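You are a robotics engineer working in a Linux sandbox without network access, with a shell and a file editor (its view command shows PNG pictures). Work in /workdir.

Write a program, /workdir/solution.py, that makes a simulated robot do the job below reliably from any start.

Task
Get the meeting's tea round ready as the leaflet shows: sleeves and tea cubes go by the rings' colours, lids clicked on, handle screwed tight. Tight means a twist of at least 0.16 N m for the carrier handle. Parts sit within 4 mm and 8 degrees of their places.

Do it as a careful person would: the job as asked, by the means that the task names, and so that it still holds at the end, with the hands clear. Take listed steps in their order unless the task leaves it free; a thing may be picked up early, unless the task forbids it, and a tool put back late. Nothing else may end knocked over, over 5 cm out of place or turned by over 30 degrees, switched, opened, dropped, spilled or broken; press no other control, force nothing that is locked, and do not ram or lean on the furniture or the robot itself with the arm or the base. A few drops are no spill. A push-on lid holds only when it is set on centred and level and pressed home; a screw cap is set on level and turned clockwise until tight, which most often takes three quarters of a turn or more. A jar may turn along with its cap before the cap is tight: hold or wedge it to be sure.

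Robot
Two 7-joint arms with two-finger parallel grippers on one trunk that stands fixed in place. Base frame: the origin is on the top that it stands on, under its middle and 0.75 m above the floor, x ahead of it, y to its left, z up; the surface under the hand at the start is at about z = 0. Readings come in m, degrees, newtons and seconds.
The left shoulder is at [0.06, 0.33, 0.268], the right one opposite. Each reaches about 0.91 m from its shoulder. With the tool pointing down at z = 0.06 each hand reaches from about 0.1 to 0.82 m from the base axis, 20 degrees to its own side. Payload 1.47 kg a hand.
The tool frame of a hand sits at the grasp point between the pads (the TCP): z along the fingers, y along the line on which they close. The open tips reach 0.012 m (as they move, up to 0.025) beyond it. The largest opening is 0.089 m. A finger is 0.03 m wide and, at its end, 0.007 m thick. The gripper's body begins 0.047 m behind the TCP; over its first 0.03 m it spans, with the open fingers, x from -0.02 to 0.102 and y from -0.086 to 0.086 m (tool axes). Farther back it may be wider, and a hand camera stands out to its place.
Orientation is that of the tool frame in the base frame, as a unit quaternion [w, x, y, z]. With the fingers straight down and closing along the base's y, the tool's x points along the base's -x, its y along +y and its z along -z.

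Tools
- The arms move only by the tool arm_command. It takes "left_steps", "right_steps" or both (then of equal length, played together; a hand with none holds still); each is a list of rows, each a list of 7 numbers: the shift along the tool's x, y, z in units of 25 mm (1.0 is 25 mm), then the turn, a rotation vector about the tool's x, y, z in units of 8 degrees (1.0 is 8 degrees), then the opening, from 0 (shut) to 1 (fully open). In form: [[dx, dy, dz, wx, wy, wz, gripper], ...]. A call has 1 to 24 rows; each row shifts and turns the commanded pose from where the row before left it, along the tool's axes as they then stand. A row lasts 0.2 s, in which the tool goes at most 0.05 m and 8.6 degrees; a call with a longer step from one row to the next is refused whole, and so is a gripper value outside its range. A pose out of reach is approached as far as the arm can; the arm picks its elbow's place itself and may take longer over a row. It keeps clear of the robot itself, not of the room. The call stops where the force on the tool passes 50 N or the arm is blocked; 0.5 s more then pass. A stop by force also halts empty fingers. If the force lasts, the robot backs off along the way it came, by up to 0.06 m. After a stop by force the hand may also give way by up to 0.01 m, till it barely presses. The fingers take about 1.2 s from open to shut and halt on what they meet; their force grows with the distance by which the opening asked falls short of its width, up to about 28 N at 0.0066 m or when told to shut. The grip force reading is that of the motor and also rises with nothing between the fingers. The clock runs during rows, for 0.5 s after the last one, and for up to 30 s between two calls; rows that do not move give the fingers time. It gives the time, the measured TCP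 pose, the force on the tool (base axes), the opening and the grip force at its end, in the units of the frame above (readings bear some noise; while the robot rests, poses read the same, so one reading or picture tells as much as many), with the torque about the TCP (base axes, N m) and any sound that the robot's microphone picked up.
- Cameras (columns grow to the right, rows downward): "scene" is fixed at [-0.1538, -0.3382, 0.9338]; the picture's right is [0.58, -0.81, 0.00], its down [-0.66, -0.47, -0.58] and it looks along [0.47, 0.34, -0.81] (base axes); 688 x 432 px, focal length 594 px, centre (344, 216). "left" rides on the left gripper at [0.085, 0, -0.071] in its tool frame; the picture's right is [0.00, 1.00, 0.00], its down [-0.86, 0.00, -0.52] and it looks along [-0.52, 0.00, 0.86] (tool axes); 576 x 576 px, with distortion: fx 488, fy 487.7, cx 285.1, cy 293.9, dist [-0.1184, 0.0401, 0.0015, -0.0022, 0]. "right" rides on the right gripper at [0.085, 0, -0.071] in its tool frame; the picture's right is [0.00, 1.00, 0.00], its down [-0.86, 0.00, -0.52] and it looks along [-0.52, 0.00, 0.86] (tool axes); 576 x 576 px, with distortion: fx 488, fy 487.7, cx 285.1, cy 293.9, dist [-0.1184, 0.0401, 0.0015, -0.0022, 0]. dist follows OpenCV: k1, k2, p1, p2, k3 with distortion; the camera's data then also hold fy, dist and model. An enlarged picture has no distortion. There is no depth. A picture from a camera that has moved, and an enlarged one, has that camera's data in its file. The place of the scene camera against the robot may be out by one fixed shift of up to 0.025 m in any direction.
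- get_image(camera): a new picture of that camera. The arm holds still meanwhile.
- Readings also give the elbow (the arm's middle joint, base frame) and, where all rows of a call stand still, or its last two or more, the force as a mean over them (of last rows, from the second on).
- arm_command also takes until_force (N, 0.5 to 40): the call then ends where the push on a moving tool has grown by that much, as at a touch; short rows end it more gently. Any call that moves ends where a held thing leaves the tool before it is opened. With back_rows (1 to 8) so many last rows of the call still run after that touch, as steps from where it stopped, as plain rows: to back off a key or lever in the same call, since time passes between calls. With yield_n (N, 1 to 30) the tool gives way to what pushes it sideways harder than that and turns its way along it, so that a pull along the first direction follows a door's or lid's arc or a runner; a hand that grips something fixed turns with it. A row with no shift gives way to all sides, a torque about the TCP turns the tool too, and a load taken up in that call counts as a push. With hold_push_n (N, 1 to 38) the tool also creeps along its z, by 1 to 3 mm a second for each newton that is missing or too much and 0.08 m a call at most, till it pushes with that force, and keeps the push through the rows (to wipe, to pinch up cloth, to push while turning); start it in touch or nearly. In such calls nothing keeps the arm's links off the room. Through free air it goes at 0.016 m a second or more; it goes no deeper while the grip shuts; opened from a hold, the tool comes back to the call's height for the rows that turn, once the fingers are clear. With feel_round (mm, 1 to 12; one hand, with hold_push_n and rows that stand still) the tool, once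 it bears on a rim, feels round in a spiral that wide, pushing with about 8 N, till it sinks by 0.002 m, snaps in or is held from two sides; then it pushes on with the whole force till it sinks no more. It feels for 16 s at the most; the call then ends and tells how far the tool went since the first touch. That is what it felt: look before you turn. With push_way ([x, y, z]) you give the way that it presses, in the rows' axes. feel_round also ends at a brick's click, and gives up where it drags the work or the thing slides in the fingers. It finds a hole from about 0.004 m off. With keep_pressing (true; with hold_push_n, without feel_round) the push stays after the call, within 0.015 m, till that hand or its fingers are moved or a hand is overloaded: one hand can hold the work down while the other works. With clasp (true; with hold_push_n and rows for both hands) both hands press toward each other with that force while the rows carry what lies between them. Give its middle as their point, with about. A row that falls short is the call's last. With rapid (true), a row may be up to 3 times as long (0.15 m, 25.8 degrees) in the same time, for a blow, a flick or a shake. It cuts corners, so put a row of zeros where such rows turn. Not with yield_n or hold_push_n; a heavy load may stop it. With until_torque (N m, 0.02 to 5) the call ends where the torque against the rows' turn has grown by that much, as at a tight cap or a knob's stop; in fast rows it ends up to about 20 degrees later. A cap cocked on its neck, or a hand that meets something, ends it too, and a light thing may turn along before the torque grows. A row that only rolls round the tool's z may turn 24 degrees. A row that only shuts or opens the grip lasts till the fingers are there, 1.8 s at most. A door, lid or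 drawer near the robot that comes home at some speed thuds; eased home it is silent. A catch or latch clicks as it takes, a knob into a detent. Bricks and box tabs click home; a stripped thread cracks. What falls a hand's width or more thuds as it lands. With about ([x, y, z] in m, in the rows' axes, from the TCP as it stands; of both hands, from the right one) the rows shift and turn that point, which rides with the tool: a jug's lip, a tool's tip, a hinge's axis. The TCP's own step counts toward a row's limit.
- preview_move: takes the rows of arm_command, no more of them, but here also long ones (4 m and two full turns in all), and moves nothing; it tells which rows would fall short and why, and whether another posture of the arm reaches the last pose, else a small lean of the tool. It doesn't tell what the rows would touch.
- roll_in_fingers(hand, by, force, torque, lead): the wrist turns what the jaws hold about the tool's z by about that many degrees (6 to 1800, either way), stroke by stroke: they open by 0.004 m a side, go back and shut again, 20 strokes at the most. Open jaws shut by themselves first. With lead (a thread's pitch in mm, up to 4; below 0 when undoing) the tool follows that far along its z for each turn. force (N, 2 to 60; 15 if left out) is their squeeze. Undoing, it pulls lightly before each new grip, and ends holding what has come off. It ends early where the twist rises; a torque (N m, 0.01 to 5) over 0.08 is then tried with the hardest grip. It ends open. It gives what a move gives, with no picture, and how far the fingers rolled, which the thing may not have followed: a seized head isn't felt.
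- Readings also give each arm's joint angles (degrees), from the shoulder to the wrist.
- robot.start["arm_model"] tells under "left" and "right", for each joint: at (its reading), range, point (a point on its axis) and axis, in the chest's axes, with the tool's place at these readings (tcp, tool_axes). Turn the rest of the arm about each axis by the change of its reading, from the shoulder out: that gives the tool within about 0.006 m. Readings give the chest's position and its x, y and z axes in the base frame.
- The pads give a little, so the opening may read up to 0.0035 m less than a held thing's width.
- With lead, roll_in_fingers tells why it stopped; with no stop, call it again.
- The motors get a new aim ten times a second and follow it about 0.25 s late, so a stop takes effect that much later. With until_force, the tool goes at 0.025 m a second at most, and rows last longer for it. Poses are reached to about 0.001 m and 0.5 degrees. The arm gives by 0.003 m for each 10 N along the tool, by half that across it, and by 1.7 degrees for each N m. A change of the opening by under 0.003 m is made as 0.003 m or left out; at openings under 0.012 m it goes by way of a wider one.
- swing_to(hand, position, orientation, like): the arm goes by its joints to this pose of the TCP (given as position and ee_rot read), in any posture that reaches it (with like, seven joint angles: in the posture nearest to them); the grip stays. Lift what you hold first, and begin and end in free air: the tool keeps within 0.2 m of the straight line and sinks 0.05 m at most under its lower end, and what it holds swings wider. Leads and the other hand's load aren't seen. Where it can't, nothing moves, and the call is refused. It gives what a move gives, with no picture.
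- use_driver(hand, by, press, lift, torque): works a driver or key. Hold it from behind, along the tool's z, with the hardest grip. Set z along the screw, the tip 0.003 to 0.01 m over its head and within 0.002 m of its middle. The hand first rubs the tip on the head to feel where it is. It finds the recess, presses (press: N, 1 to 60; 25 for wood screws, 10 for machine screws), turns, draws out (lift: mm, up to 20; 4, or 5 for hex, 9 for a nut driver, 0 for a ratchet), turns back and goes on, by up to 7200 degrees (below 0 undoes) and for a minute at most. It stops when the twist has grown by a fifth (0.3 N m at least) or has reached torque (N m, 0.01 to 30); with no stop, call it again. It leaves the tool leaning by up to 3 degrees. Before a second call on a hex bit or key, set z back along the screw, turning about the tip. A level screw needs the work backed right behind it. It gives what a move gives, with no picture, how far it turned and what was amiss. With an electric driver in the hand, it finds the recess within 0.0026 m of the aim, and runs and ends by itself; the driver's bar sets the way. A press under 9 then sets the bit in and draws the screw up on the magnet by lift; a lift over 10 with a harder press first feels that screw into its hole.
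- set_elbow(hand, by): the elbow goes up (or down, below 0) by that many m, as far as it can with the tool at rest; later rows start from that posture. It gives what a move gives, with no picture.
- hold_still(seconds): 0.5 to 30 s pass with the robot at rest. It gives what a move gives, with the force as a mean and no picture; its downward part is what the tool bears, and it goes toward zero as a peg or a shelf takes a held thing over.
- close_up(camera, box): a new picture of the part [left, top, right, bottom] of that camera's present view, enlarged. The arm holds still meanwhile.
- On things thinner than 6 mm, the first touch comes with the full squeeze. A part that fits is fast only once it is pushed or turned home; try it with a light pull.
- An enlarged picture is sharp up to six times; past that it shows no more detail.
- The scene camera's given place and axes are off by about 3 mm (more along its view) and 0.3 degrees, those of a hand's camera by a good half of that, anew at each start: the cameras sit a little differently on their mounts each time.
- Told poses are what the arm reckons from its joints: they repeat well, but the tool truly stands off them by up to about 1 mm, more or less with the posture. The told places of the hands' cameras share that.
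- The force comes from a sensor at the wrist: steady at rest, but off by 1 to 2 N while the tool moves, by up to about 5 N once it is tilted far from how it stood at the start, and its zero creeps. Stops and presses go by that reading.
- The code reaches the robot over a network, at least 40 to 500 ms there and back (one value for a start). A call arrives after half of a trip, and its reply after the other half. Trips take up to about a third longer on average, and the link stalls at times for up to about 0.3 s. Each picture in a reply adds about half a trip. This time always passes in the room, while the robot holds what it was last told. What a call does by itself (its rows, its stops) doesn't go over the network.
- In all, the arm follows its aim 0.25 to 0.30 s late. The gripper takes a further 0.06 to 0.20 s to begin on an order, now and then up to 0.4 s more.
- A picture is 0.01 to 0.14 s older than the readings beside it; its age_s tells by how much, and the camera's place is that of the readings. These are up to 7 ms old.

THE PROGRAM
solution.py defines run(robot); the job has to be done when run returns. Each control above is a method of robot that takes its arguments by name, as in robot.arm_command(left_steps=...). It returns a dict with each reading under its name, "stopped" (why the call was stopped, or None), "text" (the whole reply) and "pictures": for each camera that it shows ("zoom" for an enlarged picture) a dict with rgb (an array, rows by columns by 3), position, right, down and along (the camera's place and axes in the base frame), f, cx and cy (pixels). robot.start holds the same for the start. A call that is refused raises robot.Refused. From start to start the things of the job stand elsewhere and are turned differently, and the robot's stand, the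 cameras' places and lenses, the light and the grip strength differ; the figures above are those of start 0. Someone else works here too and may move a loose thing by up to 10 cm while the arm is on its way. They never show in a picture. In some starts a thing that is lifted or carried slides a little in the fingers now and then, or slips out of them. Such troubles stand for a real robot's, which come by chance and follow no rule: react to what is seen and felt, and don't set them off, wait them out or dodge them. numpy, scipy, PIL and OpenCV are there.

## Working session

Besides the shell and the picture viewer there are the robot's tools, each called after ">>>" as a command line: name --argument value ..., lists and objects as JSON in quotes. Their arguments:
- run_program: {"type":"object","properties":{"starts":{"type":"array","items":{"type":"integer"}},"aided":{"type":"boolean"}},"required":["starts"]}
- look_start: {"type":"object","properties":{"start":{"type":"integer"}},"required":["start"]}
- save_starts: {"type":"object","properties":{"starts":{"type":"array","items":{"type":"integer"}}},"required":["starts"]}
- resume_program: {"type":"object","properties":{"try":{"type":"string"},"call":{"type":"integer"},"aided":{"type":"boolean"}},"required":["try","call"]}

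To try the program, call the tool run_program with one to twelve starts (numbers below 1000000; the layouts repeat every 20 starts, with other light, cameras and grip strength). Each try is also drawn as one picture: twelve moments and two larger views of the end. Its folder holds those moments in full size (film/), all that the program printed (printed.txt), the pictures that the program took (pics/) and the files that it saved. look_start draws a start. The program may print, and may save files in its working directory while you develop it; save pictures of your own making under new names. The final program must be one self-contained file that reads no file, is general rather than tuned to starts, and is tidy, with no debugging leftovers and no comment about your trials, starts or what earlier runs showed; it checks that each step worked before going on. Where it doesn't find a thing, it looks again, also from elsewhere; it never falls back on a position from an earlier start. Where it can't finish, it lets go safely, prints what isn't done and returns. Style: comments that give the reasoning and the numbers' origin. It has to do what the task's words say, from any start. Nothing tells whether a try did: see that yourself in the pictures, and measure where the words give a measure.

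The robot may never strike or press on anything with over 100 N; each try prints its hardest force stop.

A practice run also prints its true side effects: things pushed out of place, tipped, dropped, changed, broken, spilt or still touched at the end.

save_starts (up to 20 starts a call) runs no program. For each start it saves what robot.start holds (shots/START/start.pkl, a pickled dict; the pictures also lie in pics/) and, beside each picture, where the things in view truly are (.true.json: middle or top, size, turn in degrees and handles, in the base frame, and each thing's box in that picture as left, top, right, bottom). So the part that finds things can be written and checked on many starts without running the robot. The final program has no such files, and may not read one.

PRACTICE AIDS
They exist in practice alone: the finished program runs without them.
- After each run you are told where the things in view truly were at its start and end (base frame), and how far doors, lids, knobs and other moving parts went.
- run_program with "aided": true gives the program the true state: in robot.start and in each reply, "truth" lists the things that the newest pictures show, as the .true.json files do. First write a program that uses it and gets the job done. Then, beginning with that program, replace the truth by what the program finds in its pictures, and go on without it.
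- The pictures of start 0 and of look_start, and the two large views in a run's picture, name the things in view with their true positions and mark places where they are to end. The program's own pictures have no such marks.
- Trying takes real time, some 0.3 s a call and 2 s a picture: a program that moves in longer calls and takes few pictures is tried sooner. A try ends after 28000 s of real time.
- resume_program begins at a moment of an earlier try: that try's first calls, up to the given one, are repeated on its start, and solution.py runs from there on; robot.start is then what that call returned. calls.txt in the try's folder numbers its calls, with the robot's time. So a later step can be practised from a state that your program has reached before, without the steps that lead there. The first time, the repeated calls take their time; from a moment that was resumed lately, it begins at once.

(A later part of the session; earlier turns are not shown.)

```bash
cd /workdir; cat src/d_find.py
```

```text
# ------------------------------------------------------------------------------- finding things

# Hue (from, to) and saturation (from, to), once the carrier's face has been made grey. The table
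# has the yellow things' hue but only 0.35 of saturation.
COLOURS = {"red": (-20, 11, 0.42, 1), "green": (90, 165, 0.2, 1), "blue": (200, 240, 0.36, 1),
           "yellow": (35, 60, 0.56, 1), "orange": (13, 28, 0.64, 1), "wood": (14, 33, 0.36, 0.68)}
RING_COLOURS = ("green", "blue", "red", "yellow")
SHAPES = {"sleeve": SLEEVE, "cup": CUP, "cube": CUBE, "lid": LID, "card": CARD, "handle": HANDLE}
# How far a thing's axis leans when it rests: standing, lying on its flank, or upside down.
RESTS = {"sleeve": (0, 83), "cup": (0, 81.4), "cube": (0,), "lid": (0, 180), "card": (0, 90), "handle": (0, 89)}
WIDEST = {"sleeve": (29, 28), "cup": (29.9, 59), "lid": (32.5, 3)}      # radius and height of that circle, mm
KNOB = 111 * MM * Z         # the middle of the handle's wooden knob
FLOORS = 0, MAT_TOP, CARRIER_TOP
HEIGHTS = np.array([16, 42, 68, 94]) * MM       # at which a fallen thing is sought: from the mat to the lids

# In the leaflet's order, in mm: how high each kind's origin ends over the carrier's face, how far
# it sinks to get there from where it is clear of what takes it, and from how near it counts as
# having gone in. A centred lid stops 1 mm short of home, one that is off by 2 mm bears on the rim
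# 3 mm higher. The handle slips 12 mm over the stud before its thread starts.
SEATS = {"sleeve": (-6, 6, 3), "cup": (-22, 44, 5), "cube": (-5, 55, 0), "lid": (33.5, 4.5, 2.2),
         "card": (0, 12, 3), "handle": (0, 16.5, 8)}


def places(kind):
    """Where such things belong, as poses in the carrier's frame. The lids' sip marks point to the card's side."""
    spots = {"card": [CARRIER.SLOT * (1, 1, 0)], "handle": [np.zeros(3)]}.get(kind, CARRIER.WELLS)
    return [pose(spot + SEATS[kind][0] * MM * Z, turn(Z, 180 * (kind == "lid"))) for spot in spots]


class Thing:
    def __init__(self, kind, colour):
        self.kind, self.colour, self.shape = kind, colour, SHAPES[kind]
        self.T = None           # where it was last seen
        self.lost = True        # it is not known to be there
        self.place = None       # the pose in the carrier's frame that it has been put into
        self.tries = []         # the tool's pose at each try to take it
        self.failures = 0
        self.missed = False     # it was sought everywhere in vain
        self.fallen = False     # it may lie any way up, and on top of other things
        self.refuted = []       # where it seemed to have fallen to, till it was looked at from close by
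        # Printed things are fitted by their colour's outline.
        self.tint = colour if kind in ("cube", "card") else None

    def outline(self, T):
        return STANDING_CARD if self.kind == "card" and tilt(T) < 20 else self.shape

    @property
    def name(self):
        return f"{self.colour} {self.kind}" if self.colour in RING_COLOURS else self.kind

    @property
    def middle(self):
        return apply(self.T, self.shape.middle)


def is_colour(rgb, colour):
    hsv = cv2.cvtColor(np.float32(rgb).reshape(1, -1, 3), cv2.COLOR_RGB2HSV)[0]
    low, high, pale, full = COLOURS[colour]
    match = ((hsv[:, 0] - low) % 360 <= high - low) & (hsv[:, 1] >= pale) & (hsv[:, 1] <= full) & (hsv[:, 2] > 14)
    return match.reshape(np.shape(rgb)[:-1])


def colours_at(view, points, others=()):
    seen = view.sees(points, others)
    return view.sample(view.rgb, view.project(points))[seen]


def edge_planes(view):
    """For every edge pixel: its ray, and the normal of the plane through the eye and that edge."""
    if "edges" not in view.layers:
        dx, dy = (cv2.Sobel(view.tone, cv2.CV_32F, *d, scale=1 / 8) for d in ((1, 0), (0, 1)))
        scale = 100 / CLEAR_EDGE
        rows, columns = np.nonzero(cv2.Canny(np.int16(dx * scale), np.int16(dy * scale), 70, 130, L2gradient=True))
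        xx, xy, yy = (cv2.GaussianBlur((a * b).sum(2), (0, 0), 1.5)[rows, columns]
                      for a, b in ((dx, dx), (dx, dy), (dy, dy)))
        across = 0.5 * np.arctan2(2 * xy, xx - yy)
        pixels = np.stack([columns, rows], 1).astype(float)
        rays = view.rays(pixels)
        planes = unit(np.cross(rays, view.rays(pixels + np.stack([-np.sin(across), np.cos(across)], 1))))
        view.layers["edges"] = pixels, rays, planes
    return view.layers["edges"]


def leaning(*angles, apart=10):
    """Directions that lean from upright by these angles, about so many degrees apart."""
    return [turn(Z, a) @ turn(Y, lean) @ Z for lean in angles
            for a in np.linspace(0, 360, max(1, int(360 / apart * np.sin(np.radians(lean)))), endpoint=False)]


def find_circles(view, radius, height, normals, within=None, count=12):
    """Centres and normals of circles of this radius whose centre lies at this height.

    Each edge pixel within the mask votes for the two centres from which such a circle would touch it.
    """
    pixels, rays, planes = edge_planes(view)
    keep = rays[:, 2] < -0.3
    if within is not None:
        keep &= within[pixels[:, 1].astype(int), pixels[:, 0].astype(int)] > 0
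    rays, planes = rays[keep], planes[keep]
    cell, size = 2 * MM, 500
    corner = view.eye[:2] - cell * size / 2
    layers = []
    for normal in normals:
        out = np.cross(unit(np.cross(normal, planes)), normal) * radius
        votes = np.zeros(size * size)
        for side in (-1, 1):
            reach = (height + side * out[:, 2] - view.eye[2]) / rays[:, 2]
            i, j = np.floor((view.eye[:2] + reach[:, None] * rays[:, :2] - side * out[:, :2] - corner) / cell).T
            inside = (i >= 0) & (i < size) & (j >= 0) & (j < size)
            votes += np.bincount((i * size + j)[inside].astype(int), reach[inside], size * size)
        layers.append(cv2.GaussianBlur(np.float32(votes).reshape(size, size), (0, 0), 0.8))
    best = np.max(layers, 0) / (view.focal[0] * 2 * np.pi * radius)
    peaks = np.argwhere((best == cv2.dilate(best, np.ones((11, 11), np.uint8))) & (best > 0.025))
    peaks = sorted(peaks, key=lambda p: -best[tuple(p)])[:count]
    return [(np.r_[corner + (p + 0.5) * cell, height], normals[int(np.argmax([v[tuple(p)] for v in layers]))])
            for p in peaks]


def find_blobs(view, colour, height, smallest, largest):
    """Middles of the patches of a colour whose area (mm2) fits, taken to lie at this height."""
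    mask = cv2.morphologyEx(np.uint8(is_colour(view.rgb, colour)), cv2.MORPH_OPEN, np.ones((2, 2), np.uint8))
    # Closing by 8 mm joins the halves of a face that its label parts.
    bridge = int(8 * MM * view.focal[0] / max(view.eye[2] - height, 0.08)) | 1
    mask = cv2.morphologyEx(mask, cv2.MORPH_CLOSE, cv2.getStructuringElement(cv2.MORPH_ELLIPSE, (bridge, bridge)))
    found = []
    for contour in cv2.findContours(mask, cv2.RETR_EXTERNAL, cv2.CHAIN_APPROX_SIMPLE)[0]:
        moments = cv2.moments(cv2.convexHull(contour))
        if moments["m00"] > 20:
            middle = view.at_height([moments["m10"] / moments["m00"], moments["m01"] / moments["m00"]], height)[0]
            if smallest < moments["m00"] * (view.pixel_size(middle) / MM) ** 2 < largest:
                found.append(middle)
    return found


def find_carrier(view, loads=()):
    """The carrier's pose from its four rings; its slot is the darkest of the four sides. loads:
    what stands in it, as (shape, pose in its frame)."""
    rings = [c for c, _ in find_circles(view, CARRIER.RING[1], CARRIER_TOP, [Z])]
    pitch = length(CARRIER.WELLS[0] - CARRIER.WELLS[1])
    best, found = 0.6, None
    for a, b in itertools.permutations(rings, 2):
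        if abs(length(a - b) - pitch) < 5 * MM:
            R = turn(Z, heading(b - a))
            T = fit([view], CARRIER, pose((a + b) / 2 + R @ Y * pitch / 2, R), (20, 20, 10, 2, 2, 10), 5 * MM)
            share, count = support([view], CARRIER, T, [(shape, T @ place) for shape, place in loads])
            if share > best and count > (150 if loads else 300):
                best, found = share, T
    if found is None:
        return None

    def brightness(T):
        seen = colours_at(view, apply(T, CARRIER.SLOT + np.linspace(-0.02, 0.02, 9)[:, None] * Y))
        return seen.mean() if len(seen) else np.inf

    return min((pose([*found[:2, 3], CARRIER_TOP], turn(Z, heading(found[:3, 0]) + a)) for a in (0, 90, 180, 270)),
               key=brightness)


def white_balance(views, carrier):
    """Gains that make the carrier's face grey."""
    face = apply(carrier, circle(22 * MM, 0, 16)[0])
    grey = np.median(np.vstack([view.sample(view.raw, view.project(face)) for view in views]), 0)
    return grey.mean() / grey


def ring_colour(views, carrier, well):
    ring = apply(carrier, well + circle(np.mean(CARRIER.RING), 0, 24)[0])
    seen = np.vstack([colours_at(view, ring) for view in views])
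    return max(RING_COLOURS, key=lambda colour: is_colour(seen, colour).sum())


def guesses(view, kind, colour):
    """Places in the picture where such a thing may lie, each as a list of poses to try."""
    def hung(rim, circles):
        return [[pose(centre - rim * up, turn_onto(Z, up)) for up in (normal, Z)] for centre, normal in circles]

    if kind == "sleeve":
        coloured = cv2.dilate(np.uint8(is_colour(view.rgb, colour)), np.ones((5, 5), np.uint8))
        return hung(28 * MM, find_circles(view, 29 * MM, 35 * MM, leaning(0, 10), coloured, 4))
    if kind == "cup":
        return hung(CUP.bead[1], find_circles(view, CUP.bead[0], 64 * MM, leaning(0, 10, 20)))
    if kind == "lid":
        return hung(5 * MM, find_circles(view, 32.5 * MM, 12 * MM, leaning(0, 10), count=16))
    if kind == "cube":
        return [cube_poses(middle) for middle in find_blobs(view, colour, 18 * MM, 250, 1700)]
    if kind == "card":
        return [[pose(middle - 28 * MM * Z, turn(Z, a)) for a in range(0, 180, 15)]
                for middle in find_blobs(view, colour, 36 * MM, 100, 3500)]
    turns = [turn(Z, a) @ turn(Y, 90) for a in range(0, 360, 4)]
    lying = [[pose(knob - R @ KNOB, R) for R in turns] for knob in find_blobs(view, "wood", 20 * MM, 400, 2000)]
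    return lying + [[pose(knob - KNOB)] for knob in find_blobs(view, "wood", MAT_TOP + KNOB[2], 400, 2000)]


def unexplained(view, others):
    """The view without the edges of the known things."""
    view = copy.copy(view)
    view.counted = view.counted.copy()
    for shape, T in others:
        if shape is CARRIER or shape in SHAPES.values():
            points = apply(T, shape.edges(apply(inverse(T), view.eye))[0])
            for column, row in view.project(points[view.sees(points, others)]):
                cv2.circle(view.counted, (round(column), round(row)), 3, 0, -1)
    return view


def fallen_rounds(view, thing):
    """Guesses for a sleeve, cup or lid that lies anyhow. An ellipse in a picture may be a circle
    that leans toward the eye or away from it, and either face may show."""
    radius, rim = np.array(WIDEST[thing.kind]) * MM
    for height in HEIGHTS:
        for centre, normal in find_circles(view, radius, height, leaning(*range(0, 80, 12)), view.counted, 4):
            ups = [side * n for n in (normal, turn(centre - view.eye, 180) @ normal) for side in (1, -1)]
            yield [view], [pose(centre - rim * up, turn_onto(Z, up)) for up in ups
                           if angle_between(up, Z) < max(RESTS[thing.kind]) + 30]


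def fallen_patches(view, views, thing):
    """Guesses for a cube, card or handle that lies anyhow, where its colour lies thickest. How
    far off that is, the other picture tells if it shows the colour too."""
    def thickness(v):
        # Leaving out the known edges parts a cube from a ring of its colour that it touches.
        coloured = is_colour(v.rgb, thing.colour or "wood") * (v.counted if thing.kind == "cube" else 1)
        return cv2.GaussianBlur(np.float32(coloured), (0, 0), 25 if thing.kind == "card" else 12)

    if thing.kind == "cube":
        patch, turns = CUBE.middle, [turn_onto(Z, up) @ turn(Z, a) for up in leaning(0, 20, 40) for a in (0, 30, 60)]
    elif thing.kind == "card":
        leans = [turn(Y, a) @ turn(X, b) for a in (0, 25, 50, 70, 90) for b in (0, -25, 25, 90)]
        patch, turns = CARD.middle, [turn(Z, a) @ lean for a in range(0, 360, 15) for lean in leans]
    else:
        patch, turns = KNOB, [turn_onto(Z, up) for up in leaning(*range(0, 121, 6), apart=5)]
    thick = thickness(view)
    peaks = np.argwhere((thick == cv2.dilate(thick, np.ones((21, 21), np.uint8))) & (thick > 0.06))
    for row, column in sorted(peaks, key=lambda p: -thick[tuple(p)])[:2]:
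        line = np.vstack([view.at_height([column, row], h * MM) for h in range(8, 150, 2)])
        agreed = sum((v.sample(thickness(v), v.project(line))[:, 0] for v in views if v is not view), np.zeros(1))
        spots = [line[agreed.argmax()]] if agreed.max() > 0.06 else [view.at_height([column, row], h)[0] for h in HEIGHTS]
        for spot in spots:
            yield views if len(spots) == 1 else [view], [pose(spot - R @ patch, R) for R in turns]


def cube_poses(middle):
    """A cube lies flat, or askew on the mat's edge."""
    return [pose(middle, turn_onto(Z, up) @ turn(Z, a)) for up in [Z] + leaning(22)[::2] for a in (0, 30, 60)]


def looks_right(view, thing, T, others):
    """Whether the colours at the pose T are those of the thing. None where it isn't in sight."""
    def ring(radius, height):
        return colours_at(view, apply(T, circle(radius * MM, height * MM, 32)[0]), others)

    if thing.kind == "sleeve":
        rim = ring(29, 28)
        return is_colour(rim, thing.colour).mean() > 0.5 if len(rim) > 6 else None
    if thing.kind in ("cup", "lid"):
        rim, beside = (ring(29.9, 59.5), ring(36, 59.5)) if thing.kind == "cup" else (ring(28, 7), ring(38, 7))
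        if min(len(rim), len(beside)) < 6:
            return None
        grey = np.median(np.ptp(rim, axis=1) / (rim.max(1) + 8)) < 0.3
        # In blue light the white rim outshines both the mat and the beige table.
        brighter = np.median(rim[:, 2]) / np.median(beside[:, 2])
        return grey and (brighter > 1.1 if thing.kind == "cup" else brighter < 1.35)
    if thing.kind == "handle":
        knob = colours_at(view, apply(T, np.linspace(104, 118, 8)[:, None] * MM * Z), others)
        return is_colour(knob, "wood").mean() > 0.4 if len(knob) > 3 else None
    return True


def lowest(shape, T):
    return apply(T, shape.skin)[:, 2].min()


def judge(views, thing, T, others):
    """How well the pictures' edges bear out the thing at the pose T, from 0 to 1."""
    if any(shape is CARRIER and shape.buries(apply(inverse(S) @ T, thing.shape.skin)) for shape, S in others):
        return 0.0
    share, count = support(views, thing.outline(T), T, others, thing.tint)
    # A few edges may fit by chance, the more so when they are sought in every pose.
    enough = (20 if thing.tint else 70) * (2.5 if thing.lost and thing.fallen else 1)
    return share * min(1, count / enough) ** 2


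def upright(view, thing, T):
    """The same pose told the right way up, where the thing's outline is alike either way. The
    card has a dark line of print 10 mm from its top, and none at its foot."""
    if thing.kind == "cube":
        up = max((side * axis for axis in (X, Y, Z) for side in (-1, 1)), key=lambda axis: T[2, :3] @ axis)
        return T @ pose(R=turn_onto(Z, up))
    if thing.kind == "card" and tilt(T) > 45:
        face = 2 * np.sign(apply(inverse(T), view.eye)[0])
        bands = (np.array(list(itertools.product([face], range(-20, 21), (z - 1, z + 1)))) * MM for z in (36, 10))
        top, foot = (view.sample(view.rgb, view.project(apply(T, band))).mean() for band in bands)
        return T @ turned(np.eye(4), turn(X, 180 * (top > foot)), CARD.middle)
    return T


def resting(thing, T):
    """The nearest pose in which the thing would rest on a level floor."""
    up = T[2, :3]
    side = X * np.sign(up[0]) if thing.kind == "card" else turn(Z, heading(up)) @ X
    ups = [np.cos(a) * Z + np.sin(a) * side for a in np.radians(RESTS[thing.kind])]
    return turned(T, turn_onto(T[:3, :3] @ max(ups, key=up.dot), Z), apply(T, thing.shape.middle))


def best_pose(views, thing, starts, others, reach=4 * MM, floors=FLOORS):
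    """The best of the fits from these starts, with its score. A picture tells tilt and distance
    poorly, so a pose in which the thing rests squarely on one of the floors wins a near tie."""
    def rough(T):
        clear = np.hstack([match_edges(v, thing.outline(T), T, reach / v.pixel_size(T[:3, 3]), colour=thing.tint)[3]
                           for v in views])
        return clear.sum() / max(len(clear), 40)

    def fitted(T, sink, rock):
        T = fit(views, thing.outline(T), T, (20, 20, sink, rock, rock, 30), reach, others, thing.tint)
        T = upright(views[0], thing, T)
        # Among all the ways in which a fallen thing might lean, one is apt to fit by chance. The
        # card, though, falls where it is tight, and leans as often as not.
        odd = thing.fallen and thing.kind != "card" and angle_between(T[:3, 2], resting(thing, T)[:3, 2]) > 15
        return judge(views, thing, T, others) - 0.1 * odd, T

    starts = sorted(starts, key=rough)[-12 if thing.fallen else -6:] if len(starts) > 30 else starts
    score, T = max((fitted(T, 4, 15) for T in starts), key=lambda f: f[0])
    square = resting(thing, T)
    sight = apply(square, thing.shape.middle) - views[0].eye
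    # A card stands only in its holder, on the mat, or in the slot.
    floors = [floor for floor in floors if floor > 0 or thing.outline(square) is not STANDING_CARD]
    drop = min(np.array(floors) - lowest(thing.shape, square), key=abs)
    square_score, square = fitted(shifted(square, sight * drop / sight[2]), 0.2, 0.1)
    return (square_score, square) if square_score > score - 0.04 else (score, T)


def shaken(shape, T):
    """T and poses round it, to free a fit that has caught on a wrong edge."""
    middle = apply(T, shape.middle)
    return ([T] + [shifted(T, side * by * MM) for by in (4 * X, 4 * Y, 10 * Z) for side in (-1, 1)]
            + [turned(T, turn(axis, angle), middle) for axis in (X, Y) for angle in (-12, 12)])


def seated(views, thing, carrier, others, allowed):
    """Scores and poses of such things that have fallen right into one of their places. There their
    edges run close to those of what takes them, so only a very good fit counts."""
    found = []
    for seat in (carrier @ T for T in places(thing.kind)):
        if allowed(apply(seat, thing.shape.middle)):
            score, T = best_pose(views, thing, shaken(thing.shape, seat), others, floors=[lowest(thing.shape, seat)])
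            # A cup's rim fits its sleeve's too, but only by sinking through its seat.
            found += [(score, T)] * int(score > 0.8 and apply(T - seat, thing.shape.middle)[2] > -3 * MM)
    return sorted(found, key=lambda f: -f[0])


def search(views, thing, others, allowed):
    """The poses of all such things that the pictures show where `allowed` says, the surest first."""
    def weighed(views, starts, reach):
        """Wrong colours count against a fit, but can't outweigh edges that fit all round."""
        score, T = best_pose(views, thing, starts, others, reach)
        verdicts = [v for v in (looks_right(view, thing, T, others) for view in views) if v is not None]
        return score - 0.2 * (not verdicts or np.mean(verdicts) < 0.5), T

    views = [unexplained(view, others) for view in views] if thing.fallen else views
    leads = [([view], starts) for view in views for starts in guesses(view, thing.kind, thing.colour)]
    for view in views * thing.fallen:
        leads += fallen_rounds(view, thing) if thing.kind in WIDEST else fallen_patches(view, views, thing)
    found, sure = [], []
    for witnesses, starts in leads:
        middle = np.mean([apply(T, thing.shape.middle) for T in starts], 0)
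        if not allowed(middle) or any(length(middle - other) < 20 * MM for other in sure):
            continue
        score, T = weighed(witnesses, starts, 4 * MM)
        showing = [v for v in views if v.sees(apply(T, thing.shape.skin), others).mean() > 0.2]
        if score < 0.35 or not showing:
            continue
        score, T = weighed(showing, [T], 3 * MM)
        for _ in range(2):
            if thing.fallen and 0.35 < score < 0.78:
                score, T = weighed(showing, shaken(thing.shape, T), 3 * MM)
        least, highest = (0.64, 0.1) if thing.fallen else (0.5, MAT_TOP + 6 * MM)
        middle = apply(T, thing.shape.middle)
        if score > least and -6 * MM < lowest(thing.shape, T) < highest and allowed(middle):
            found.append((score, T))
            sure += [middle] * int(score > 0.8)
    kept = []
    for score, T in sorted(found, key=lambda f: -f[0]):
        if all(length(apply(T, thing.shape.middle) - apply(other, thing.shape.middle)) > 35 * MM for _, other in kept):
            kept.append((score, T))
    return kept


def turned_to_mark(view, T):
    """A lid's pose with x toward its sip mark, a pale patch on 24 degrees of its top ring. None
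    where a highlight drowns the mark: it is a fifth brighter at least, and nothing else is."""
    ring = apply(T, circle(23.2 * MM, 17 * MM, 120)[0])
    level = np.log(view.sample(view.rgb, view.project(ring)).mean(1) + 5)

    def step(side):
        return np.mean([np.roll(level, side * k) - np.roll(level, side * (k + 4)) for k in (1, 2, 3)], 0)

    paler = np.minimum(step(-1), step(1)) * view.sees(ring)
    return T @ pose(R=turn(Z, 3 * (np.argmax(paler) + 0.5))) if paler.max() > 0.2 else None
```

```bash
cd /workdir; cat src/e_hand.py src/f_bench.py
```

```text
# --------------------------------------------------------------------------------------- a hand

FULL_OPENING = 0.0888
DOWN = np.diag([1.0, -1.0, -1.0])       # the tool with its fingers down and its camera toward +x
CAMERA = np.array([85, 0, -71]) * MM    # in the tool frame; it looks 31 degrees toward the fingers


def pointing(yaw, pitch=0.0):
    """The tool's axes with the camera on the side `yaw` and the fingers pitched toward that side."""
    return turn(Z, yaw) @ DOWN @ turn(Y, pitch)


class Slipped(Exception):
    """The thing that was held has left the fingers."""


class Hand:
    """One arm with its gripper and camera. `T`, `opening` and the rest are the latest readings."""

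    def __init__(self, robot, side):
        self.robot, self.side, self.sign = robot, side, 1 if side == "left" else -1
        model = robot.start["arm_model"][side]
        chest = pose(robot.start["chest position"], np.array(robot.start["chest axes"]).T)
        self.rest_angles, self.ranges = np.array(model["at"]), np.array(model["range"])
        self.points, self.axes = apply(chest, model["point"]), unit(np.array(model["axis"]) @ chest[:3, :3].T)
        self.rest = chest @ pose(model["tcp"], Rotation.from_matrix(np.array(model["tool_axes"]).T).as_matrix())
        self.base = self.points[0] * (1, 1, 0)
        self.mount, self.gains = np.eye(4), np.ones(3)
        self.heard = ""             # the sounds since this was last cleared
        self.note(robot.start)
        self.asked, self.gripping = self.opening, False

    def note(self, reply):
        w, *xyz = reply[f"{self.side}_ee_rot"]
        self.T = pose(reply[f"{self.side}_position"], Rotation.from_quat([*xyz, w]).as_matrix())
        self.opening = reply[f"{self.side}_width"]
        self.force = np.array(reply[f"{self.side}_force"])
        self.joints = np.array(reply[f"{self.side}_joint angles"])
        self.stop = reply.get("stopped") or ""
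        self.heard += reply.get("heard") or ""
        return reply

    # Kinematics

    def forward(self, joints):
        """The tool's pose, and a point on each joint's axis with that axis."""
        moved, points, axes = np.eye(4), [], []
        for point, axis, angle in zip(self.points, self.axes, np.radians(joints - self.rest_angles)):
            points.append(apply(moved, point))
            axes.append(moved[:3, :3] @ axis)
            R = from_rotvec(axis * angle)
            moved = moved @ pose(point - R @ point, R)
        return moved @ self.rest, np.array(points), np.array(axes)

    def roll(self, T):
        """Which side the camera is on, counted from straight away from the arm's base. The last
        joint ends just short of +-180 degrees of it."""
        upright = turn_onto(T[:3, 2], -Z) @ T[:3, 0]
        return wrap(heading(upright) - heading(T[:3, 3] - self.base))

    def posture(self, T, spare=4.0):
        """Joint angles, elbow up, that put the tool at T with degrees to spare; None if none do."""
        joints = np.array([-self.sign * heading(T[:3, 3] - self.base), 0, 0, 120, 0, 60, self.sign * self.roll(T)])
        low, high = self.ranges[:, 0] + spare, self.ranges[:, 1] - spare
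        for _ in range(30):
            now, points, axes = self.forward(joints)
            # A quarter of a metre, about the hand's length, weighs turns against shifts.
            error = np.r_[T[:3, 3] - now[:3, 3], 0.25 * cv2.Rodrigues(T[:3, :3] @ now[:3, :3].T)[0][:, 0]]
            if length(error) < 1 * MM:
                return joints
            J = np.vstack([np.cross(axes, now[:3, 3] - points).T, 0.25 * axes.T])
            for _ in range(2):
                step = np.degrees(J.T @ np.linalg.solve(J @ J.T + 1e-4 * np.eye(6), error))
                J[:, ((joints <= low) & (step < 0)) | ((joints >= high) & (step > 0))] = 0
            joints = np.clip(joints + step * min(1, 25 / max(np.abs(step).max(), 1e-9)), low, high)
        return None

    def way(self, start, goal, pace=0.04):
        """Poses from start to goal, each a row apart: straight, but bent round the arm's own base,
        and rolling the way that keeps the last joint in its range."""
        ends = start, goal
        leans = [rotvec(turn_onto(-Z, T[:3, 2])) for T in ends]
        rolls = [self.roll(T) for T in ends]
        nearest = min(0.24, *(length((T[:3, 3] - self.base)[:2]) for T in ends))

        def at(share):
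            p = start[:3, 3] + share * (goal[:3, 3] - start[:3, 3]) - self.base
            p[:2] *= max(1, nearest / length(p[:2]))
            yaw = heading(p) + rolls[0] + share * (rolls[1] - rolls[0])
            return pose(self.base + p, from_rotvec(leans[0] + share * (leans[1] - leans[0])) @ pointing(yaw))

        count = 1
        while True:
            poses = [at(k / count) for k in range(count + 1)]
            steps = [inverse(a) @ b for a, b in zip(poses, poses[1:])]
            longest = max(max(length(s[:3, 3]) / pace, np.degrees(length(rotvec(s[:3, :3]))) / 8.2) for s in steps)
            if longest <= 1:
                return poses[1:]
            count = max(count + 1, int(count * longest))

    # Moves

    def rows(self, poses):
        steps = [inverse(a) @ b for a, b in zip([self.T] + poses, poses)]
        return [[*map(float, step[:3, 3] / (25 * MM)), *map(float, np.degrees(rotvec(step[:3, :3])) / 8),
                 float(np.clip(self.asked / FULL_OPENING, 0, 1))] for step in steps]

    def command(self, poses, **options):
        """Run through the poses. A grip asks for 4 mm less than the thing's width at least, so
        fingers that come within 1.5 mm of what was asked hold nothing."""
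        self.note(self.robot.arm_command(**{f"{self.side}_steps": self.rows(poses)}, **options))
        if self.gripping and self.opening < self.asked + 1.5 * MM:
            self.gripping = False
            raise Slipped

    def can_follow(self, goals):
        """Whether the arm can go through these goals from where it is, by its own reckoning."""
        poses = []
        for start, goal in zip([self.T] + goals, goals):
            poses += self.way(start, goal)[::-1][::4][:5][::-1]
        return "every row is in reach" in self.robot.preview_move(**{f"{self.side}_steps": self.rows(poses[:24])})["text"]

    def move(self, goal, pace=0.04, **options):
        """Go to the goal; False if a touch or a block stopped the hand on the way."""
        for _ in range(12):
            poses = self.way(self.T, goal, pace)
            self.command(poses[:24], **options)
            if "left the tool" in self.stop:
                self.command(2 * [self.T])      # the fingers get the time to show whether that is so
            elif self.stop or len(poses) <= 24:
                return not self.stop
        return False

    def feel(self, goal, force, pace=0.002):
        """Go toward the goal till the hand touches something, by default at 10 mm a second. The
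        force reads up to 2 N off while it moves, so a touch has to stop it twice at one place."""
        stopped_at = np.full(3, np.inf)
        for _ in range(6):
            if self.move(goal, pace, until_force=force) or length(self.T[:3, 3] - stopped_at) < 1.5 * MM:
                return
            stopped_at, pace = self.T[:3, 3], min(pace, 0.002)

    def settle(self, goal):
        """Go to the goal, then trim off the millimetre by which a move may miss."""
        for _ in range(4):
            self.command(self.way(self.T, goal)[:22] + 2 * [goal])
            miss = inverse(self.T) @ goal
            if length(miss[:3, 3]) < 0.35 * MM and np.degrees(length(rotvec(miss[:3, :3]))) < 0.3:
                return

    def press(self, force, **options):
        """Push along the fingers for a good second."""
        self.command(6 * [self.T], hold_push_n=force, **options)

    def set_opening(self, opening, gripping=False):
        self.asked, self.gripping = opening, False
        self.command(2 * [self.T])
        if self.stop:
            self.command(2 * [self.T])
        self.gripping = gripping

    def screw(self, by, torque=None):
        """Roll what the jaws hold down an M8 thread, or up it; gives the degrees rolled."""
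        limit = {} if torque is None else {"torque": torque}
        self.gripping = False
        try:
            reply = self.robot.roll_in_fingers(hand=self.side, by=by, force=25, lead=1.25 * np.sign(by), **limit)
            return abs(self.note(reply)["fingers rolled"])
        except self.robot.Refused:
            self.rest_a_moment()
            return 0

    def rest_a_moment(self):
        self.note(self.robot.hold_still(seconds=0.5))

    def swing(self, T):
        """Go to T by the joints, into the usual posture; False if the arm can't. Only high up in free air."""
        x, y, z, w = map(float, Rotation.from_matrix(T[:3, :3]).as_quat())
        joints = self.posture(T)
        like = {} if joints is None else {"like": joints.tolist()}
        try:
            self.note(self.robot.swing_to(hand=self.side, position=T[:3, 3].tolist(), orientation=[w, x, y, z], **like))
        except self.robot.Refused:
            return False
        return True

    def look(self):
        """A picture, taken once the arm has come to rest."""
        self.rest_a_moment()
        picture = self.robot.get_image(camera=self.side)["pictures"][self.side]
        return View(picture, self.T, self.opening, self.mount, self.gains)


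# ------------------------------------------------------------------------------------ the bench

class Unfinished(Exception):
    """The job can't be carried on."""


class Blocked(Exception):
    """A hand was stopped where its way should have been free."""


class Astray(Exception):
    """The carrier is no longer where it was."""


# In the carrier's frame as first found: the leaflet, whose foot stands 135 mm behind the stud and
# which leans back by 29 degrees, the mat's near and far edge and half its width, and spots on the
# mat to set things down on. In the base frame: the trunk's foot.
LEAFLET = Block((0, -215, 0), (4, 215, 320)), pose((0.135, 0, -CARRIER_TOP), turn(Y, 29))
MAT = -0.19, 0.12, 0.40
MAT_SPOTS = [(x, side * y, MAT_TOP - CARRIER_TOP) for x in (-0.11, -0.04, 0.03) for y in (0.19, 0.26, 0.33)
             for side in (-1, 1)]
TRUNK = [(part, np.eye(4)) for part in (Round([(52, 0), (52, 48), (0, 48)], creases=[], walls=[]),
                                        Block((0, -28, 48), (70, 28, 105)), Block((0, -22, 105), (18, 22, 280)))]

# Where a camera is held to look straight down: x, y out from the carrier to the hand's side, and
# the height. From 0.44 m it takes in 0.5 m across. The first four cover the hand's half.
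LOOKOUTS = [(0.40, 0.12, 0.44), (0.42, 0.34, 0.44), (0.24, 0.32, 0.44), (0.20, 0.08, 0.44),
            (0.36, -0.03, 0.37), (0.31, 0.22, 0.37), (0.33, 0.46, 0.40), (0.20, -0.04, 0.40), (0.22, 0.50, 0.44)]

# Pictures bear out a thing that is there by 0.6 or more, and an empty place by 0.35 or less.
SEEN, GONE = 0.5, 0.35


class Bench:
    """What is known of the table, the ways to bring that up to date, and safe travel over it."""

    def __init__(self, robot):
        self.hands = [Hand(robot, "left"), Hand(robot, "right")]
        self.working = set(self.hands)      # the hands that are over the table
        self.carrier = self.home = None     # the carrier's pose now, and as first found
        self.fixtures = list(TRUNK)
        self.held = None
        self.things = ([Thing("cup", None) for _ in range(4)] + [Thing("sleeve", c) for c in RING_COLOURS]
                       + [Thing("card", "orange"), Thing("handle", None)]
                       + [Thing("cube", c) for c in RING_COLOURS] + [Thing("lid", None) for _ in range(4)])

    def bodies(self, *but):
        """All that stands on the table, as (shape, pose)."""
        standing = [t for t in self.things if not t.lost and t is not self.held and t not in but]
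        return [(CARRIER, self.carrier)] + self.fixtures + [(t.shape, t.T) for t in standing]

    def occluders(self, *but):
        return [(shape, T) for shape, T in self.bodies(*but) if shape is not HOLDER]

    def cloud(self, *but):
        return np.vstack([apply(T, shape.skin) for shape, T in self.bodies(*but)])

    def floor(self, points):
        """The height of the mat or the table under each point. The mat is loose, hence the margin."""
        x, y, _ = apply(inverse(self.home), points).T
        return MAT_TOP * ((x > MAT[0] - 4 * MM) & (x < MAT[1] + 4 * MM) & (np.abs(y) < MAT[2] + 4 * MM))

    def move_carrier(self, T):
        for placed in self.things:
            if placed.place is not None:
                placed.T = T @ inverse(self.carrier) @ placed.T
        self.carrier = T

    def follow_carrier(self, view, thing):
        """The carrier is loose: take its pose anew from a picture, with this thing in front of it.
        False if it isn't there."""
        others = self.occluders(thing)[1:] + [(thing.shape, thing.T)]
        score, T = fit_carrier(view, self.carrier, (2, 2, 0.1, 0.1, 0.1, 1), others)
        if score > SEEN:
            self.move_carrier(pose([*T[:2, 3], CARRIER_TOP], turn(Z, heading(T[:3, 0]))))
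        return score > SEEN

    # Travel

    def use(self, hand):
        """Only one hand works at a time. The other waits high up beside its own shoulder."""
        for other in self.working - {hand}:
            self.rise(other)
            aside = pose((0.25, other.sign * 0.58, 0.32), pointing(other.sign * 20))
            if not other.swing(aside):
                other.move(aside)
        self.working = {hand} - {None}

    def rise(self, hand):
        """Straight up to where a swing, which may sink by 0.05 m, clears the standing handle."""
        if hand.T[2, 3] < 0.28:
            hand.move(shifted(hand.T, (0.3 - hand.T[2, 3]) * Z))

    def route(self, hand, start, goal, opening, load=None, but=()):
        """Goals that lead up, across and down, with 18 mm of air under the hand and its load
        (points in the tool frame) and about as much beside them."""
        def cells(points):
            return tuple(np.clip(points[:, :2] / (6 * MM) + 170, 0, 339).astype(int).T)

        heights = np.full((340, 340), MAT_TOP, np.float32)
        cloud = self.cloud(*but)
        np.maximum.at(heights, cells(cloud), cloud[:, 2])
        heights = cv2.dilate(heights, np.ones((5, 5), np.uint8))
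        points = np.vstack([Block(low / MM, high / MM).skin for low, high in gripper_boxes(opening)[[0, 1, 4, 5, 10, 12]]]
                           + ([] if load is None else [load]))
        needed = 0
        for T in [start] + hand.way(start, goal, 0.015):
            world = apply(T, points)
            under = heights[cells(world)]
            needed = max(needed, T[2, 3] + (under + 18 * MM - world[:, 2]).max())
        up, down = ([shifted(T, (needed - T[2, 3]) * Z)] * int(needed > T[2, 3] + 2 * MM) for T in (start, goal))
        return up + down + [goal]

    def travel(self, hand, goal, load=None):
        self.use(hand)
        for leg in self.route(hand, hand.T, goal, max(hand.asked, hand.opening), load):
            if not hand.move(leg):
                raise Blocked(f"the {hand.side} hand was stopped on its way ({hand.stop})")

    # Looking

    def lookouts(self, hand):
        middle = 0 if self.home is None else self.home[1, 3]
        return [np.array([x, middle + hand.sign * y, height]) for x, y, height in LOOKOUTS]

    def look_down(self, hand, eye):
        """A picture straight down from there; None if the arm can't get there."""
        self.use(hand)
        self.rise(hand)
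        if hand.asked < FULL_OPENING:
            hand.set_opening(FULL_OPENING)      # so that the fingers hide the least
        R = pointing(-hand.sign * 90, 31)
        return hand.look() if hand.swing(pose(eye - R @ CAMERA, R)) else None

    def find_carrier(self, hands):
        loads = [(t.shape, t.place) for t in self.things if t.place is not None]
        for k, hand in itertools.product(range(len(LOOKOUTS)), hands):
            view = self.look_down(hand, self.lookouts(hand)[k])
            found = view and find_carrier(view, loads)
            if found is not None:
                return self.move_carrier(found)
        raise Unfinished("the carrier was not found")

    def calibrate(self, hand):
        """Look at the carrier from four sides, for the camera's mount and colour cast. Gives the
        rings' colours, or None if the pictures don't agree on them or on where the carrier is."""
        self.use(hand)
        views = []
        for roll in (-130, -45, 45, 130):
            R = pointing(heading(self.carrier[:3, 3] - hand.base) + hand.sign * roll)
            if hand.swing(pose(self.carrier[:3, 3] * (1, 1, 0) + 0.03 * R[:, 0] + 0.21 * Z, R)):
                views.append(hand.look())
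        if len(views) < 3:
            return None
        mount, carrier = calibrate(views, self.carrier)
        gains = white_balance(views, carrier)
        for view in views:
            view.adjust(mount, gains)
        rings = [ring_colour(views, carrier, well) for well in CARRIER.WELLS]
        if set(rings) != set(RING_COLOURS) or min(support([view], CARRIER, carrier)[0] for view in views) < SEEN:
            return None
        hand.mount, hand.gains, self.carrier = mount, gains, carrier
        return rings

    def survey(self):
        """Find the carrier, calibrate both cameras on it and find the parts. Gives the rings' colours."""
        self.find_carrier(self.hands)
        self.home, views = self.carrier, []
        for hand in self.hands:
            rings = self.calibrate(hand)
            if rings is None:
                self.find_carrier([hand])
                rings = self.calibrate(hand)
            if rings is None:
                raise Unfinished("the carrier's rings were not made out")
            views += [self.look_down(hand, eye) for eye in self.lookouts(hand)[:4]]
        self.home = self.carrier
        self.fixtures.append((LEAFLET[0], self.home @ LEAFLET[1]))
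        self.search([view for view in views if view])
        return rings

    def search(self, views):
        """Look for all the lost things in these pictures."""
        for name in dict.fromkeys(t.name for t in self.things if t.lost):
            lost = sorted((t for t in self.things if t.lost and t.name == name), key=lambda t: not t.fallen)
            others, allowed = self.occluders(), self.room_for(lost[0])
            found = lost[0].fallen and seated(views, lost[0], self.carrier, others, allowed)
            for thing, (_, T) in zip(lost, found or search(views, lost[0], others, allowed)):
                thing.T, thing.lost = T, False
                if thing.kind == "card" and tilt(T) < 20 and not thing.tries:
                    holder = pose([*T[:2, 3], MAT_TOP], turn(Z, heading(T[:3, 0])))
                    self.fixtures = [f for f in self.fixtures if f[0] is not HOLDER] + [(HOLDER, holder)]

    def room_for(self, thing):
        """A test of whether the thing's middle may be at a point. Nothing else lies nearer to it
        than its own flank; but a fallen thing may be on or in anything, except its like."""
        if thing.fallen:
            taken = thing.refuted + [t.middle for t in self.things if t.kind == thing.kind and not t.lost]
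            taken, room, axes = np.reshape(taken, (-1, 3)), 9 * MM, 3
        else:
            taken = np.vstack([apply(T, shape.skin) for shape, T in self.occluders()])
            room, axes = {"lid": 20, "cup": 15, "sleeve": 15}.get(thing.kind, 4) * MM, 2

        def allowed(point):
            x, y, _ = apply(inverse(self.home), point)
            within = point[0] > 0.03 and x < 0.127 and abs(y) < 0.56
            return within and np.linalg.norm((taken - point)[:, :axes], axis=1).min(initial=np.inf) > room

        return allowed

    def find(self, thing):
        """Look for a lost thing from one lookout after another, starting near where it last was.
        One that three pictures don't show may have fallen over. How high a fallen thing lies is
        told by two pictures."""
        last = self.carrier[:3, 3] if thing.T is None else thing.middle
        spots = sorted(((hand, eye) for hand in self.hands for eye in self.lookouts(hand)),
                       key=lambda spot: length((spot[1] - last)[:2]))
        if thing.fallen:
            hand = spots[0][0]
            aside = 0.05 * np.array([1, hand.sign * (-1) ** thing.failures])
            spots = [(hand, np.r_[last[:2] + side * aside, 0.37]) for side in (1, -1)] + spots
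        views = []
        for view in filter(None, (self.look_down(*spot) for spot in spots)):
            views.insert(0, view)
            self.review(view)
            thing.fallen |= len(views) > 3
            if len(views) > 1 or not thing.fallen:
                self.search(views[:2])
            if not thing.lost:
                return True
        return False

    def review(self, view, *but):
        """Mark the loose things as lost that this picture should show well and doesn't."""
        for thing in self.things:
            if thing.lost or thing.place is not None or thing is self.held or thing in but:
                continue
            others = self.occluders(thing)
            if view.sees(apply(thing.T, thing.shape.skin), others).mean() > 0.97:
                if judge([view], thing, thing.T, others) < SEEN:
                    thing.lost = best_pose([view], thing, nearby(thing), others, 6 * MM)[0] < GONE

    def inspect(self, view, thing, starts, reach=6 * MM, floors=FLOORS):
        """Take the thing's pose from a close picture. If it isn't there, False; it is then lost,
        unless the picture shows where it has been moved to."""
        score, T = best_pose([view], thing, starts, self.occluders(thing), reach, floors)
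        thing.lost = score < SEEN
        if thing.lost:
            self.search([view])
            thing.refuted += [thing.middle] * (thing.lost and thing.fallen)
            return False
        sunk = self.floor(apply(T, thing.shape.skin)).min() - lowest(thing.shape, T)
        thing.T = shifted(T, max(sunk, 0) * Z)
        return True


def nearby(thing):
    """Poses from which to fit a thing that was seen from afar: its tilt may be well off."""
    if thing.kind == "cube":
        return [thing.T] + cube_poses(thing.middle)
    if tilt(thing.T) > 40:
        return [thing.T]
    level = levelled(thing.T, thing.middle)
    return [thing.T, level] + [turned(level, turn_onto(Z, up), thing.middle) for up in leaning(10)]
```

```bash
cd /workdir; cat src/g_plan.py
```

```text
# -------------------------------------------------------------------------------- choosing a grip

class Grip:
    """How a kind of thing is taken, in mm: its width between the pads, the opening asked for, the
    height on it at which the pads meet it, how far the finger tips reach past that, and how far
    aside of their middle line the pads meet it. A thing that is pinched by its wall has that
    wall's radius, and the slant that it takes between the pads. sides: the ways that the camera
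    may face, where the thing isn't round."""

    def __init__(self, width, squeeze, height, depth, aside=0, wall=0, slant=0, sides=None):
        self.width, self.squeeze, self.height, self.depth = width * MM, squeeze * MM, height * MM, depth * MM
        self.aside, self.wall, self.slant, self.sides = aside * MM, wall * MM, slant, sides


# Sleeves and cups dent when squeezed across, so they are pinched by the wall. The tips stay clear
# of the carrier's face (sleeve) and of the sleeve (cup). A cube hangs low in the fingers, to have
# less far to fall. On a lid the tips end a millimetre over its flange, so that they bear on it,
# right over the cup's rim, when it is pressed on.
GRIPS = {"sleeve": Grip(6, 0, 28, 15, wall=27.4, slant=7), "cup": Grip(7, 0, 60, 12, wall=27.3, slant=10.5),
         "cube": Grip(24, 19, 12, 7, sides=(0, 90, 180, 270)), "lid": Grip(52, 46, 17, 9),
         "card": Grip(4, 0, 46, 18, sides=(90, 270)), "handle": Grip(32, 0, 111, 8)}
# What lies or leans may be taken otherwise: the handle by its shaft, a lid across its flange, and
# the card across its edges. Fingers that lean meet a low thing with their lower corners.
SPARE_GRIPS = {"handle": [Grip(18, 0, height, 8) for height in (55, 40, 66, 76)] + [GRIPS["handle"]],
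               "lid": [GRIPS["lid"], Grip(65, 59, 3, 4, aside=6), Grip(65, 59, 3, 6)],
               "card": [GRIPS["card"]] + [Grip(56, 50, height, depth, aside, sides=(0, 180)) for height, depth, aside
                                          in ((30, 1, 14.5), (23, 1, 0), (40, 3, 11))]}

# The most that the fingers may be pitched against a thing's axis when it is put into its place.
STEEPEST = {"sleeve": 30, "cup": 30, "cube": 30, "lid": 0, "card": 0, "handle": 0}
HOVER = 70 * MM     # from this far back along the fingers the camera has the thing in its middle


class Plan:
    """A hand, its tool's pose in the thing's frame, how wide it comes, and where the thing goes."""

    def __init__(self, hand, grip, hold):
        self.hand, self.grip, self.hold = hand, grip, hold
        self.opening = self.goal = None

    def load(self, thing):
        """Points on the held thing, in the tool frame."""
        return apply(inverse(self.hold), thing.shape.skin)


def holds(thing, steepest):
    """Ways to hold the thing, as (grip, tool pose in its frame, cost), with the fingers pitched
    against its axis by `steepest` degrees at most. Only the usual grip serves to put it in place."""
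    lean, usual = tilt(thing.T), [GRIPS[thing.kind]]
    grips = SPARE_GRIPS.get(thing.kind, usual) if lean > 15 and steepest > STEEPEST[thing.kind] else usual
    pitches = [p for p in (0, 12, 20, 30, 38, 45, 52, 60, 75, 90, 105, 116, 165, 180) if p <= min(steepest, lean + 32)
               and p > lean - 70]
    # Counted from the side from which the pads close along a level line.
    around = np.add.outer((0, 180), (0, -12, 12, -22, 22)).ravel() if 45 < lean < 160 else np.arange(0, 360, 15)
    for (rank, grip), pitch in itertools.product(enumerate(grips), pitches):
        for side, forward, aside, wall, share in itertools.product(
                grip.sides or heading(thing.T[2, :3]) + around, {-pitch, pitch}, {-grip.aside, grip.aside},
                (-1, 1) if grip.wall else (0,), (1, 0.6, 0.3) if pitch and not grip.aside else (1,)):
            met = pose(grip.height * Z, pointing(side)) @ pose(wall * grip.wall * Y, turn(X, wall * grip.slant))
            back = pose((aside, 0, share * grip.depth - tip_reach(grip.width)))
            yield grip, met @ pose(R=turn(Y, forward)) @ back, 0.5 * rank + 3 * (1 - share) + pitch / 30


def strain(hand, T):
    """How awkward a tool pose is for the arm; infinite where it is plainly out of reach. The
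    wrist, 0.25 m behind the TCP, works between 0.17 and 0.7 m from the arm's base, and the robot
    keeps it 0.18 m from the other arm's."""
    lean, roll = angle_between(T[:3, 2], -Z), abs(hand.roll(T))
    wrist = T[:3, 3] - 0.25 * T[:3, 2]
    out, across = length((wrist - hand.base)[:2]), length((wrist - hand.base * (1, -1, 1))[:2])
    if lean > 65 or roll > 155 or not 0.17 < out < 0.70 or across < 0.18:
        return np.inf
    return lean / 12 + (roll / 130) ** 2 + max(0, 0.22 - min(out, across)) / 0.03 + max(0, out - 0.5) / 0.15


def swept(opening):
    """The gripper's boxes, drawn out along the way by which it comes and goes."""
    return gripper_boxes(opening) - np.array([HOVER * Z, 0 * Z])


def crowding(T, grip, opening, cloud, floor):
    """How close the hand at T comes to other things; infinite where it would touch them or the floor."""
    points = apply(T, corners(gripper_boxes(grip.width)))
    fingers, rest = points[:32], points[32:]
    if (fingers[:, 2] - floor(fingers)).min() < 0.5 * MM or rest[:, 2].min() < MAT_TOP + 8 * MM:
        return np.inf
    room = gap(swept(opening), apply(inverse(T), cloud))
    return max(0, 12 - room / MM) ** 2 / 20 if room > 1.5 * MM else np.inf


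def arm_is_clear(hand, T, cloud):
    """Whether the arm has a posture for T that keeps elbow and wrist, 50 mm thick, off everything."""
    joints = hand.posture(T)
    if joints is None:
        return False
    return all(p[2] > 0.12 and np.linalg.norm(cloud - p, axis=1).min() > 0.075 for p in hand.forward(joints)[1][3:6])


def choose(bench, thing, goals, steepest, receivers=()):
    """The easiest plan that takes the thing from where it is to one of the goals; None if none does.

    receivers: what the thing is put into, which the fingers come close to in any case.
    """
    cloud, goal_cloud = bench.cloud(thing), bench.cloud(thing, *receivers)
    known = {}

    def reaching(plan):
        hand, T = plan.hand, thing.T @ plan.hold
        # What failed once is put back in the line: the same closing line, and more so the same spot.
        tried = sum((angle_between(S[:3, 1], T[:3, 1]) % 160 < 20) * (1 + (length((S - T)[:3, 3]) < 8 * MM))
                    for S in thing.tries)
        return strain(hand, T) + abs(hand.roll(T) - hand.roll(hand.T)) / 400 + 0.6 * (hand not in bench.working) + tried

    def taking(plan):
        """The pads must be the first to touch. They come with 7 mm of air on either side of the
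        thing, or 4 where neighbours are in the way."""
        grip, own, T = plan.grip, plan.load(thing), thing.T @ plan.hold
        cost, plan.opening = min((crowding(T, grip, grip.width + air, cloud, bench.floor) + extra, grip.width + air)
                                 for air, extra in ((14 * MM, 0), (8 * MM, 1.5)))
        clear = min(gap(gripper_boxes(grip.width + 4 * MM), own), gap(swept(plan.opening), own)) > 0.3 * MM
        return cost if clear else np.inf

    def at_goal(plan, goal):
        hand, T = plan.hand, goal @ plan.hold
        key = hand.side, np.round(T * 40).astype(int).tobytes()
        if key not in known:
            known[key] = strain(hand, T)
            if known[key] < np.inf:
                known[key] += crowding(T, plan.grip, plan.grip.width + 10 * MM, goal_cloud, bench.floor)
        return known[key] + abs(hand.roll(T) - hand.roll(thing.T @ plan.hold)) / 400

    def setting_down(plan):
        """What is to lie is spun about its axis so that the hand comes from above."""
        spin = pose(R=turn(Z, -heading(plan.hold[:3, 2])))
        ends = [goal @ spin if 45 < tilt(goal) < 135 else goal for goal in goals]
        costs = [at_goal(plan, goal) for goal in ends]
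        plan.goal = ends[int(np.argmin(costs))]
        return min(costs)

    def feasible(plan):
        hand, grasp, release = plan.hand, thing.T @ plan.hold, plan.goal @ plan.hold
        if not (arm_is_clear(hand, grasp, cloud) and arm_is_clear(hand, release, cloud)):
            return False
        bench.use(hand)
        return hand.can_follow([grasp @ pose(-HOVER * Z), grasp, shifted(grasp, 0.08 * Z), shifted(release, 0.05 * Z), release])

    # The costs are added stage by stage, always for the plan that is cheapest so far, which
    # spares most plans the slow stages. One that proves infeasible puts its like further back.
    stages = [reaching, taking, setting_down]
    ways = list(itertools.product(holds(thing, steepest), bench.hands))
    plans = [Plan(hand, grip, hold) for (grip, hold, _), hand in ways]
    costs, stage, refusals = np.array([cost for (_, _, cost), _ in ways]), np.zeros(len(plans), int), 0
    while costs.min(initial=np.inf) < np.inf and refusals < 40:
        k = int(np.argmin(costs))
        if stage[k] < len(stages):
            costs[k] += stages[stage[k]](plans[k])
            stage[k] += 1
        elif feasible(plans[k]):
            return plans[k]
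        else:
            costs += [0.5 * (p.hand is plans[k].hand and p.hold[:3, 2] @ plans[k].hold[:3, 2] > 0.97) for p in plans]
            costs[k] = np.inf
            refusals += 1
    return None
```

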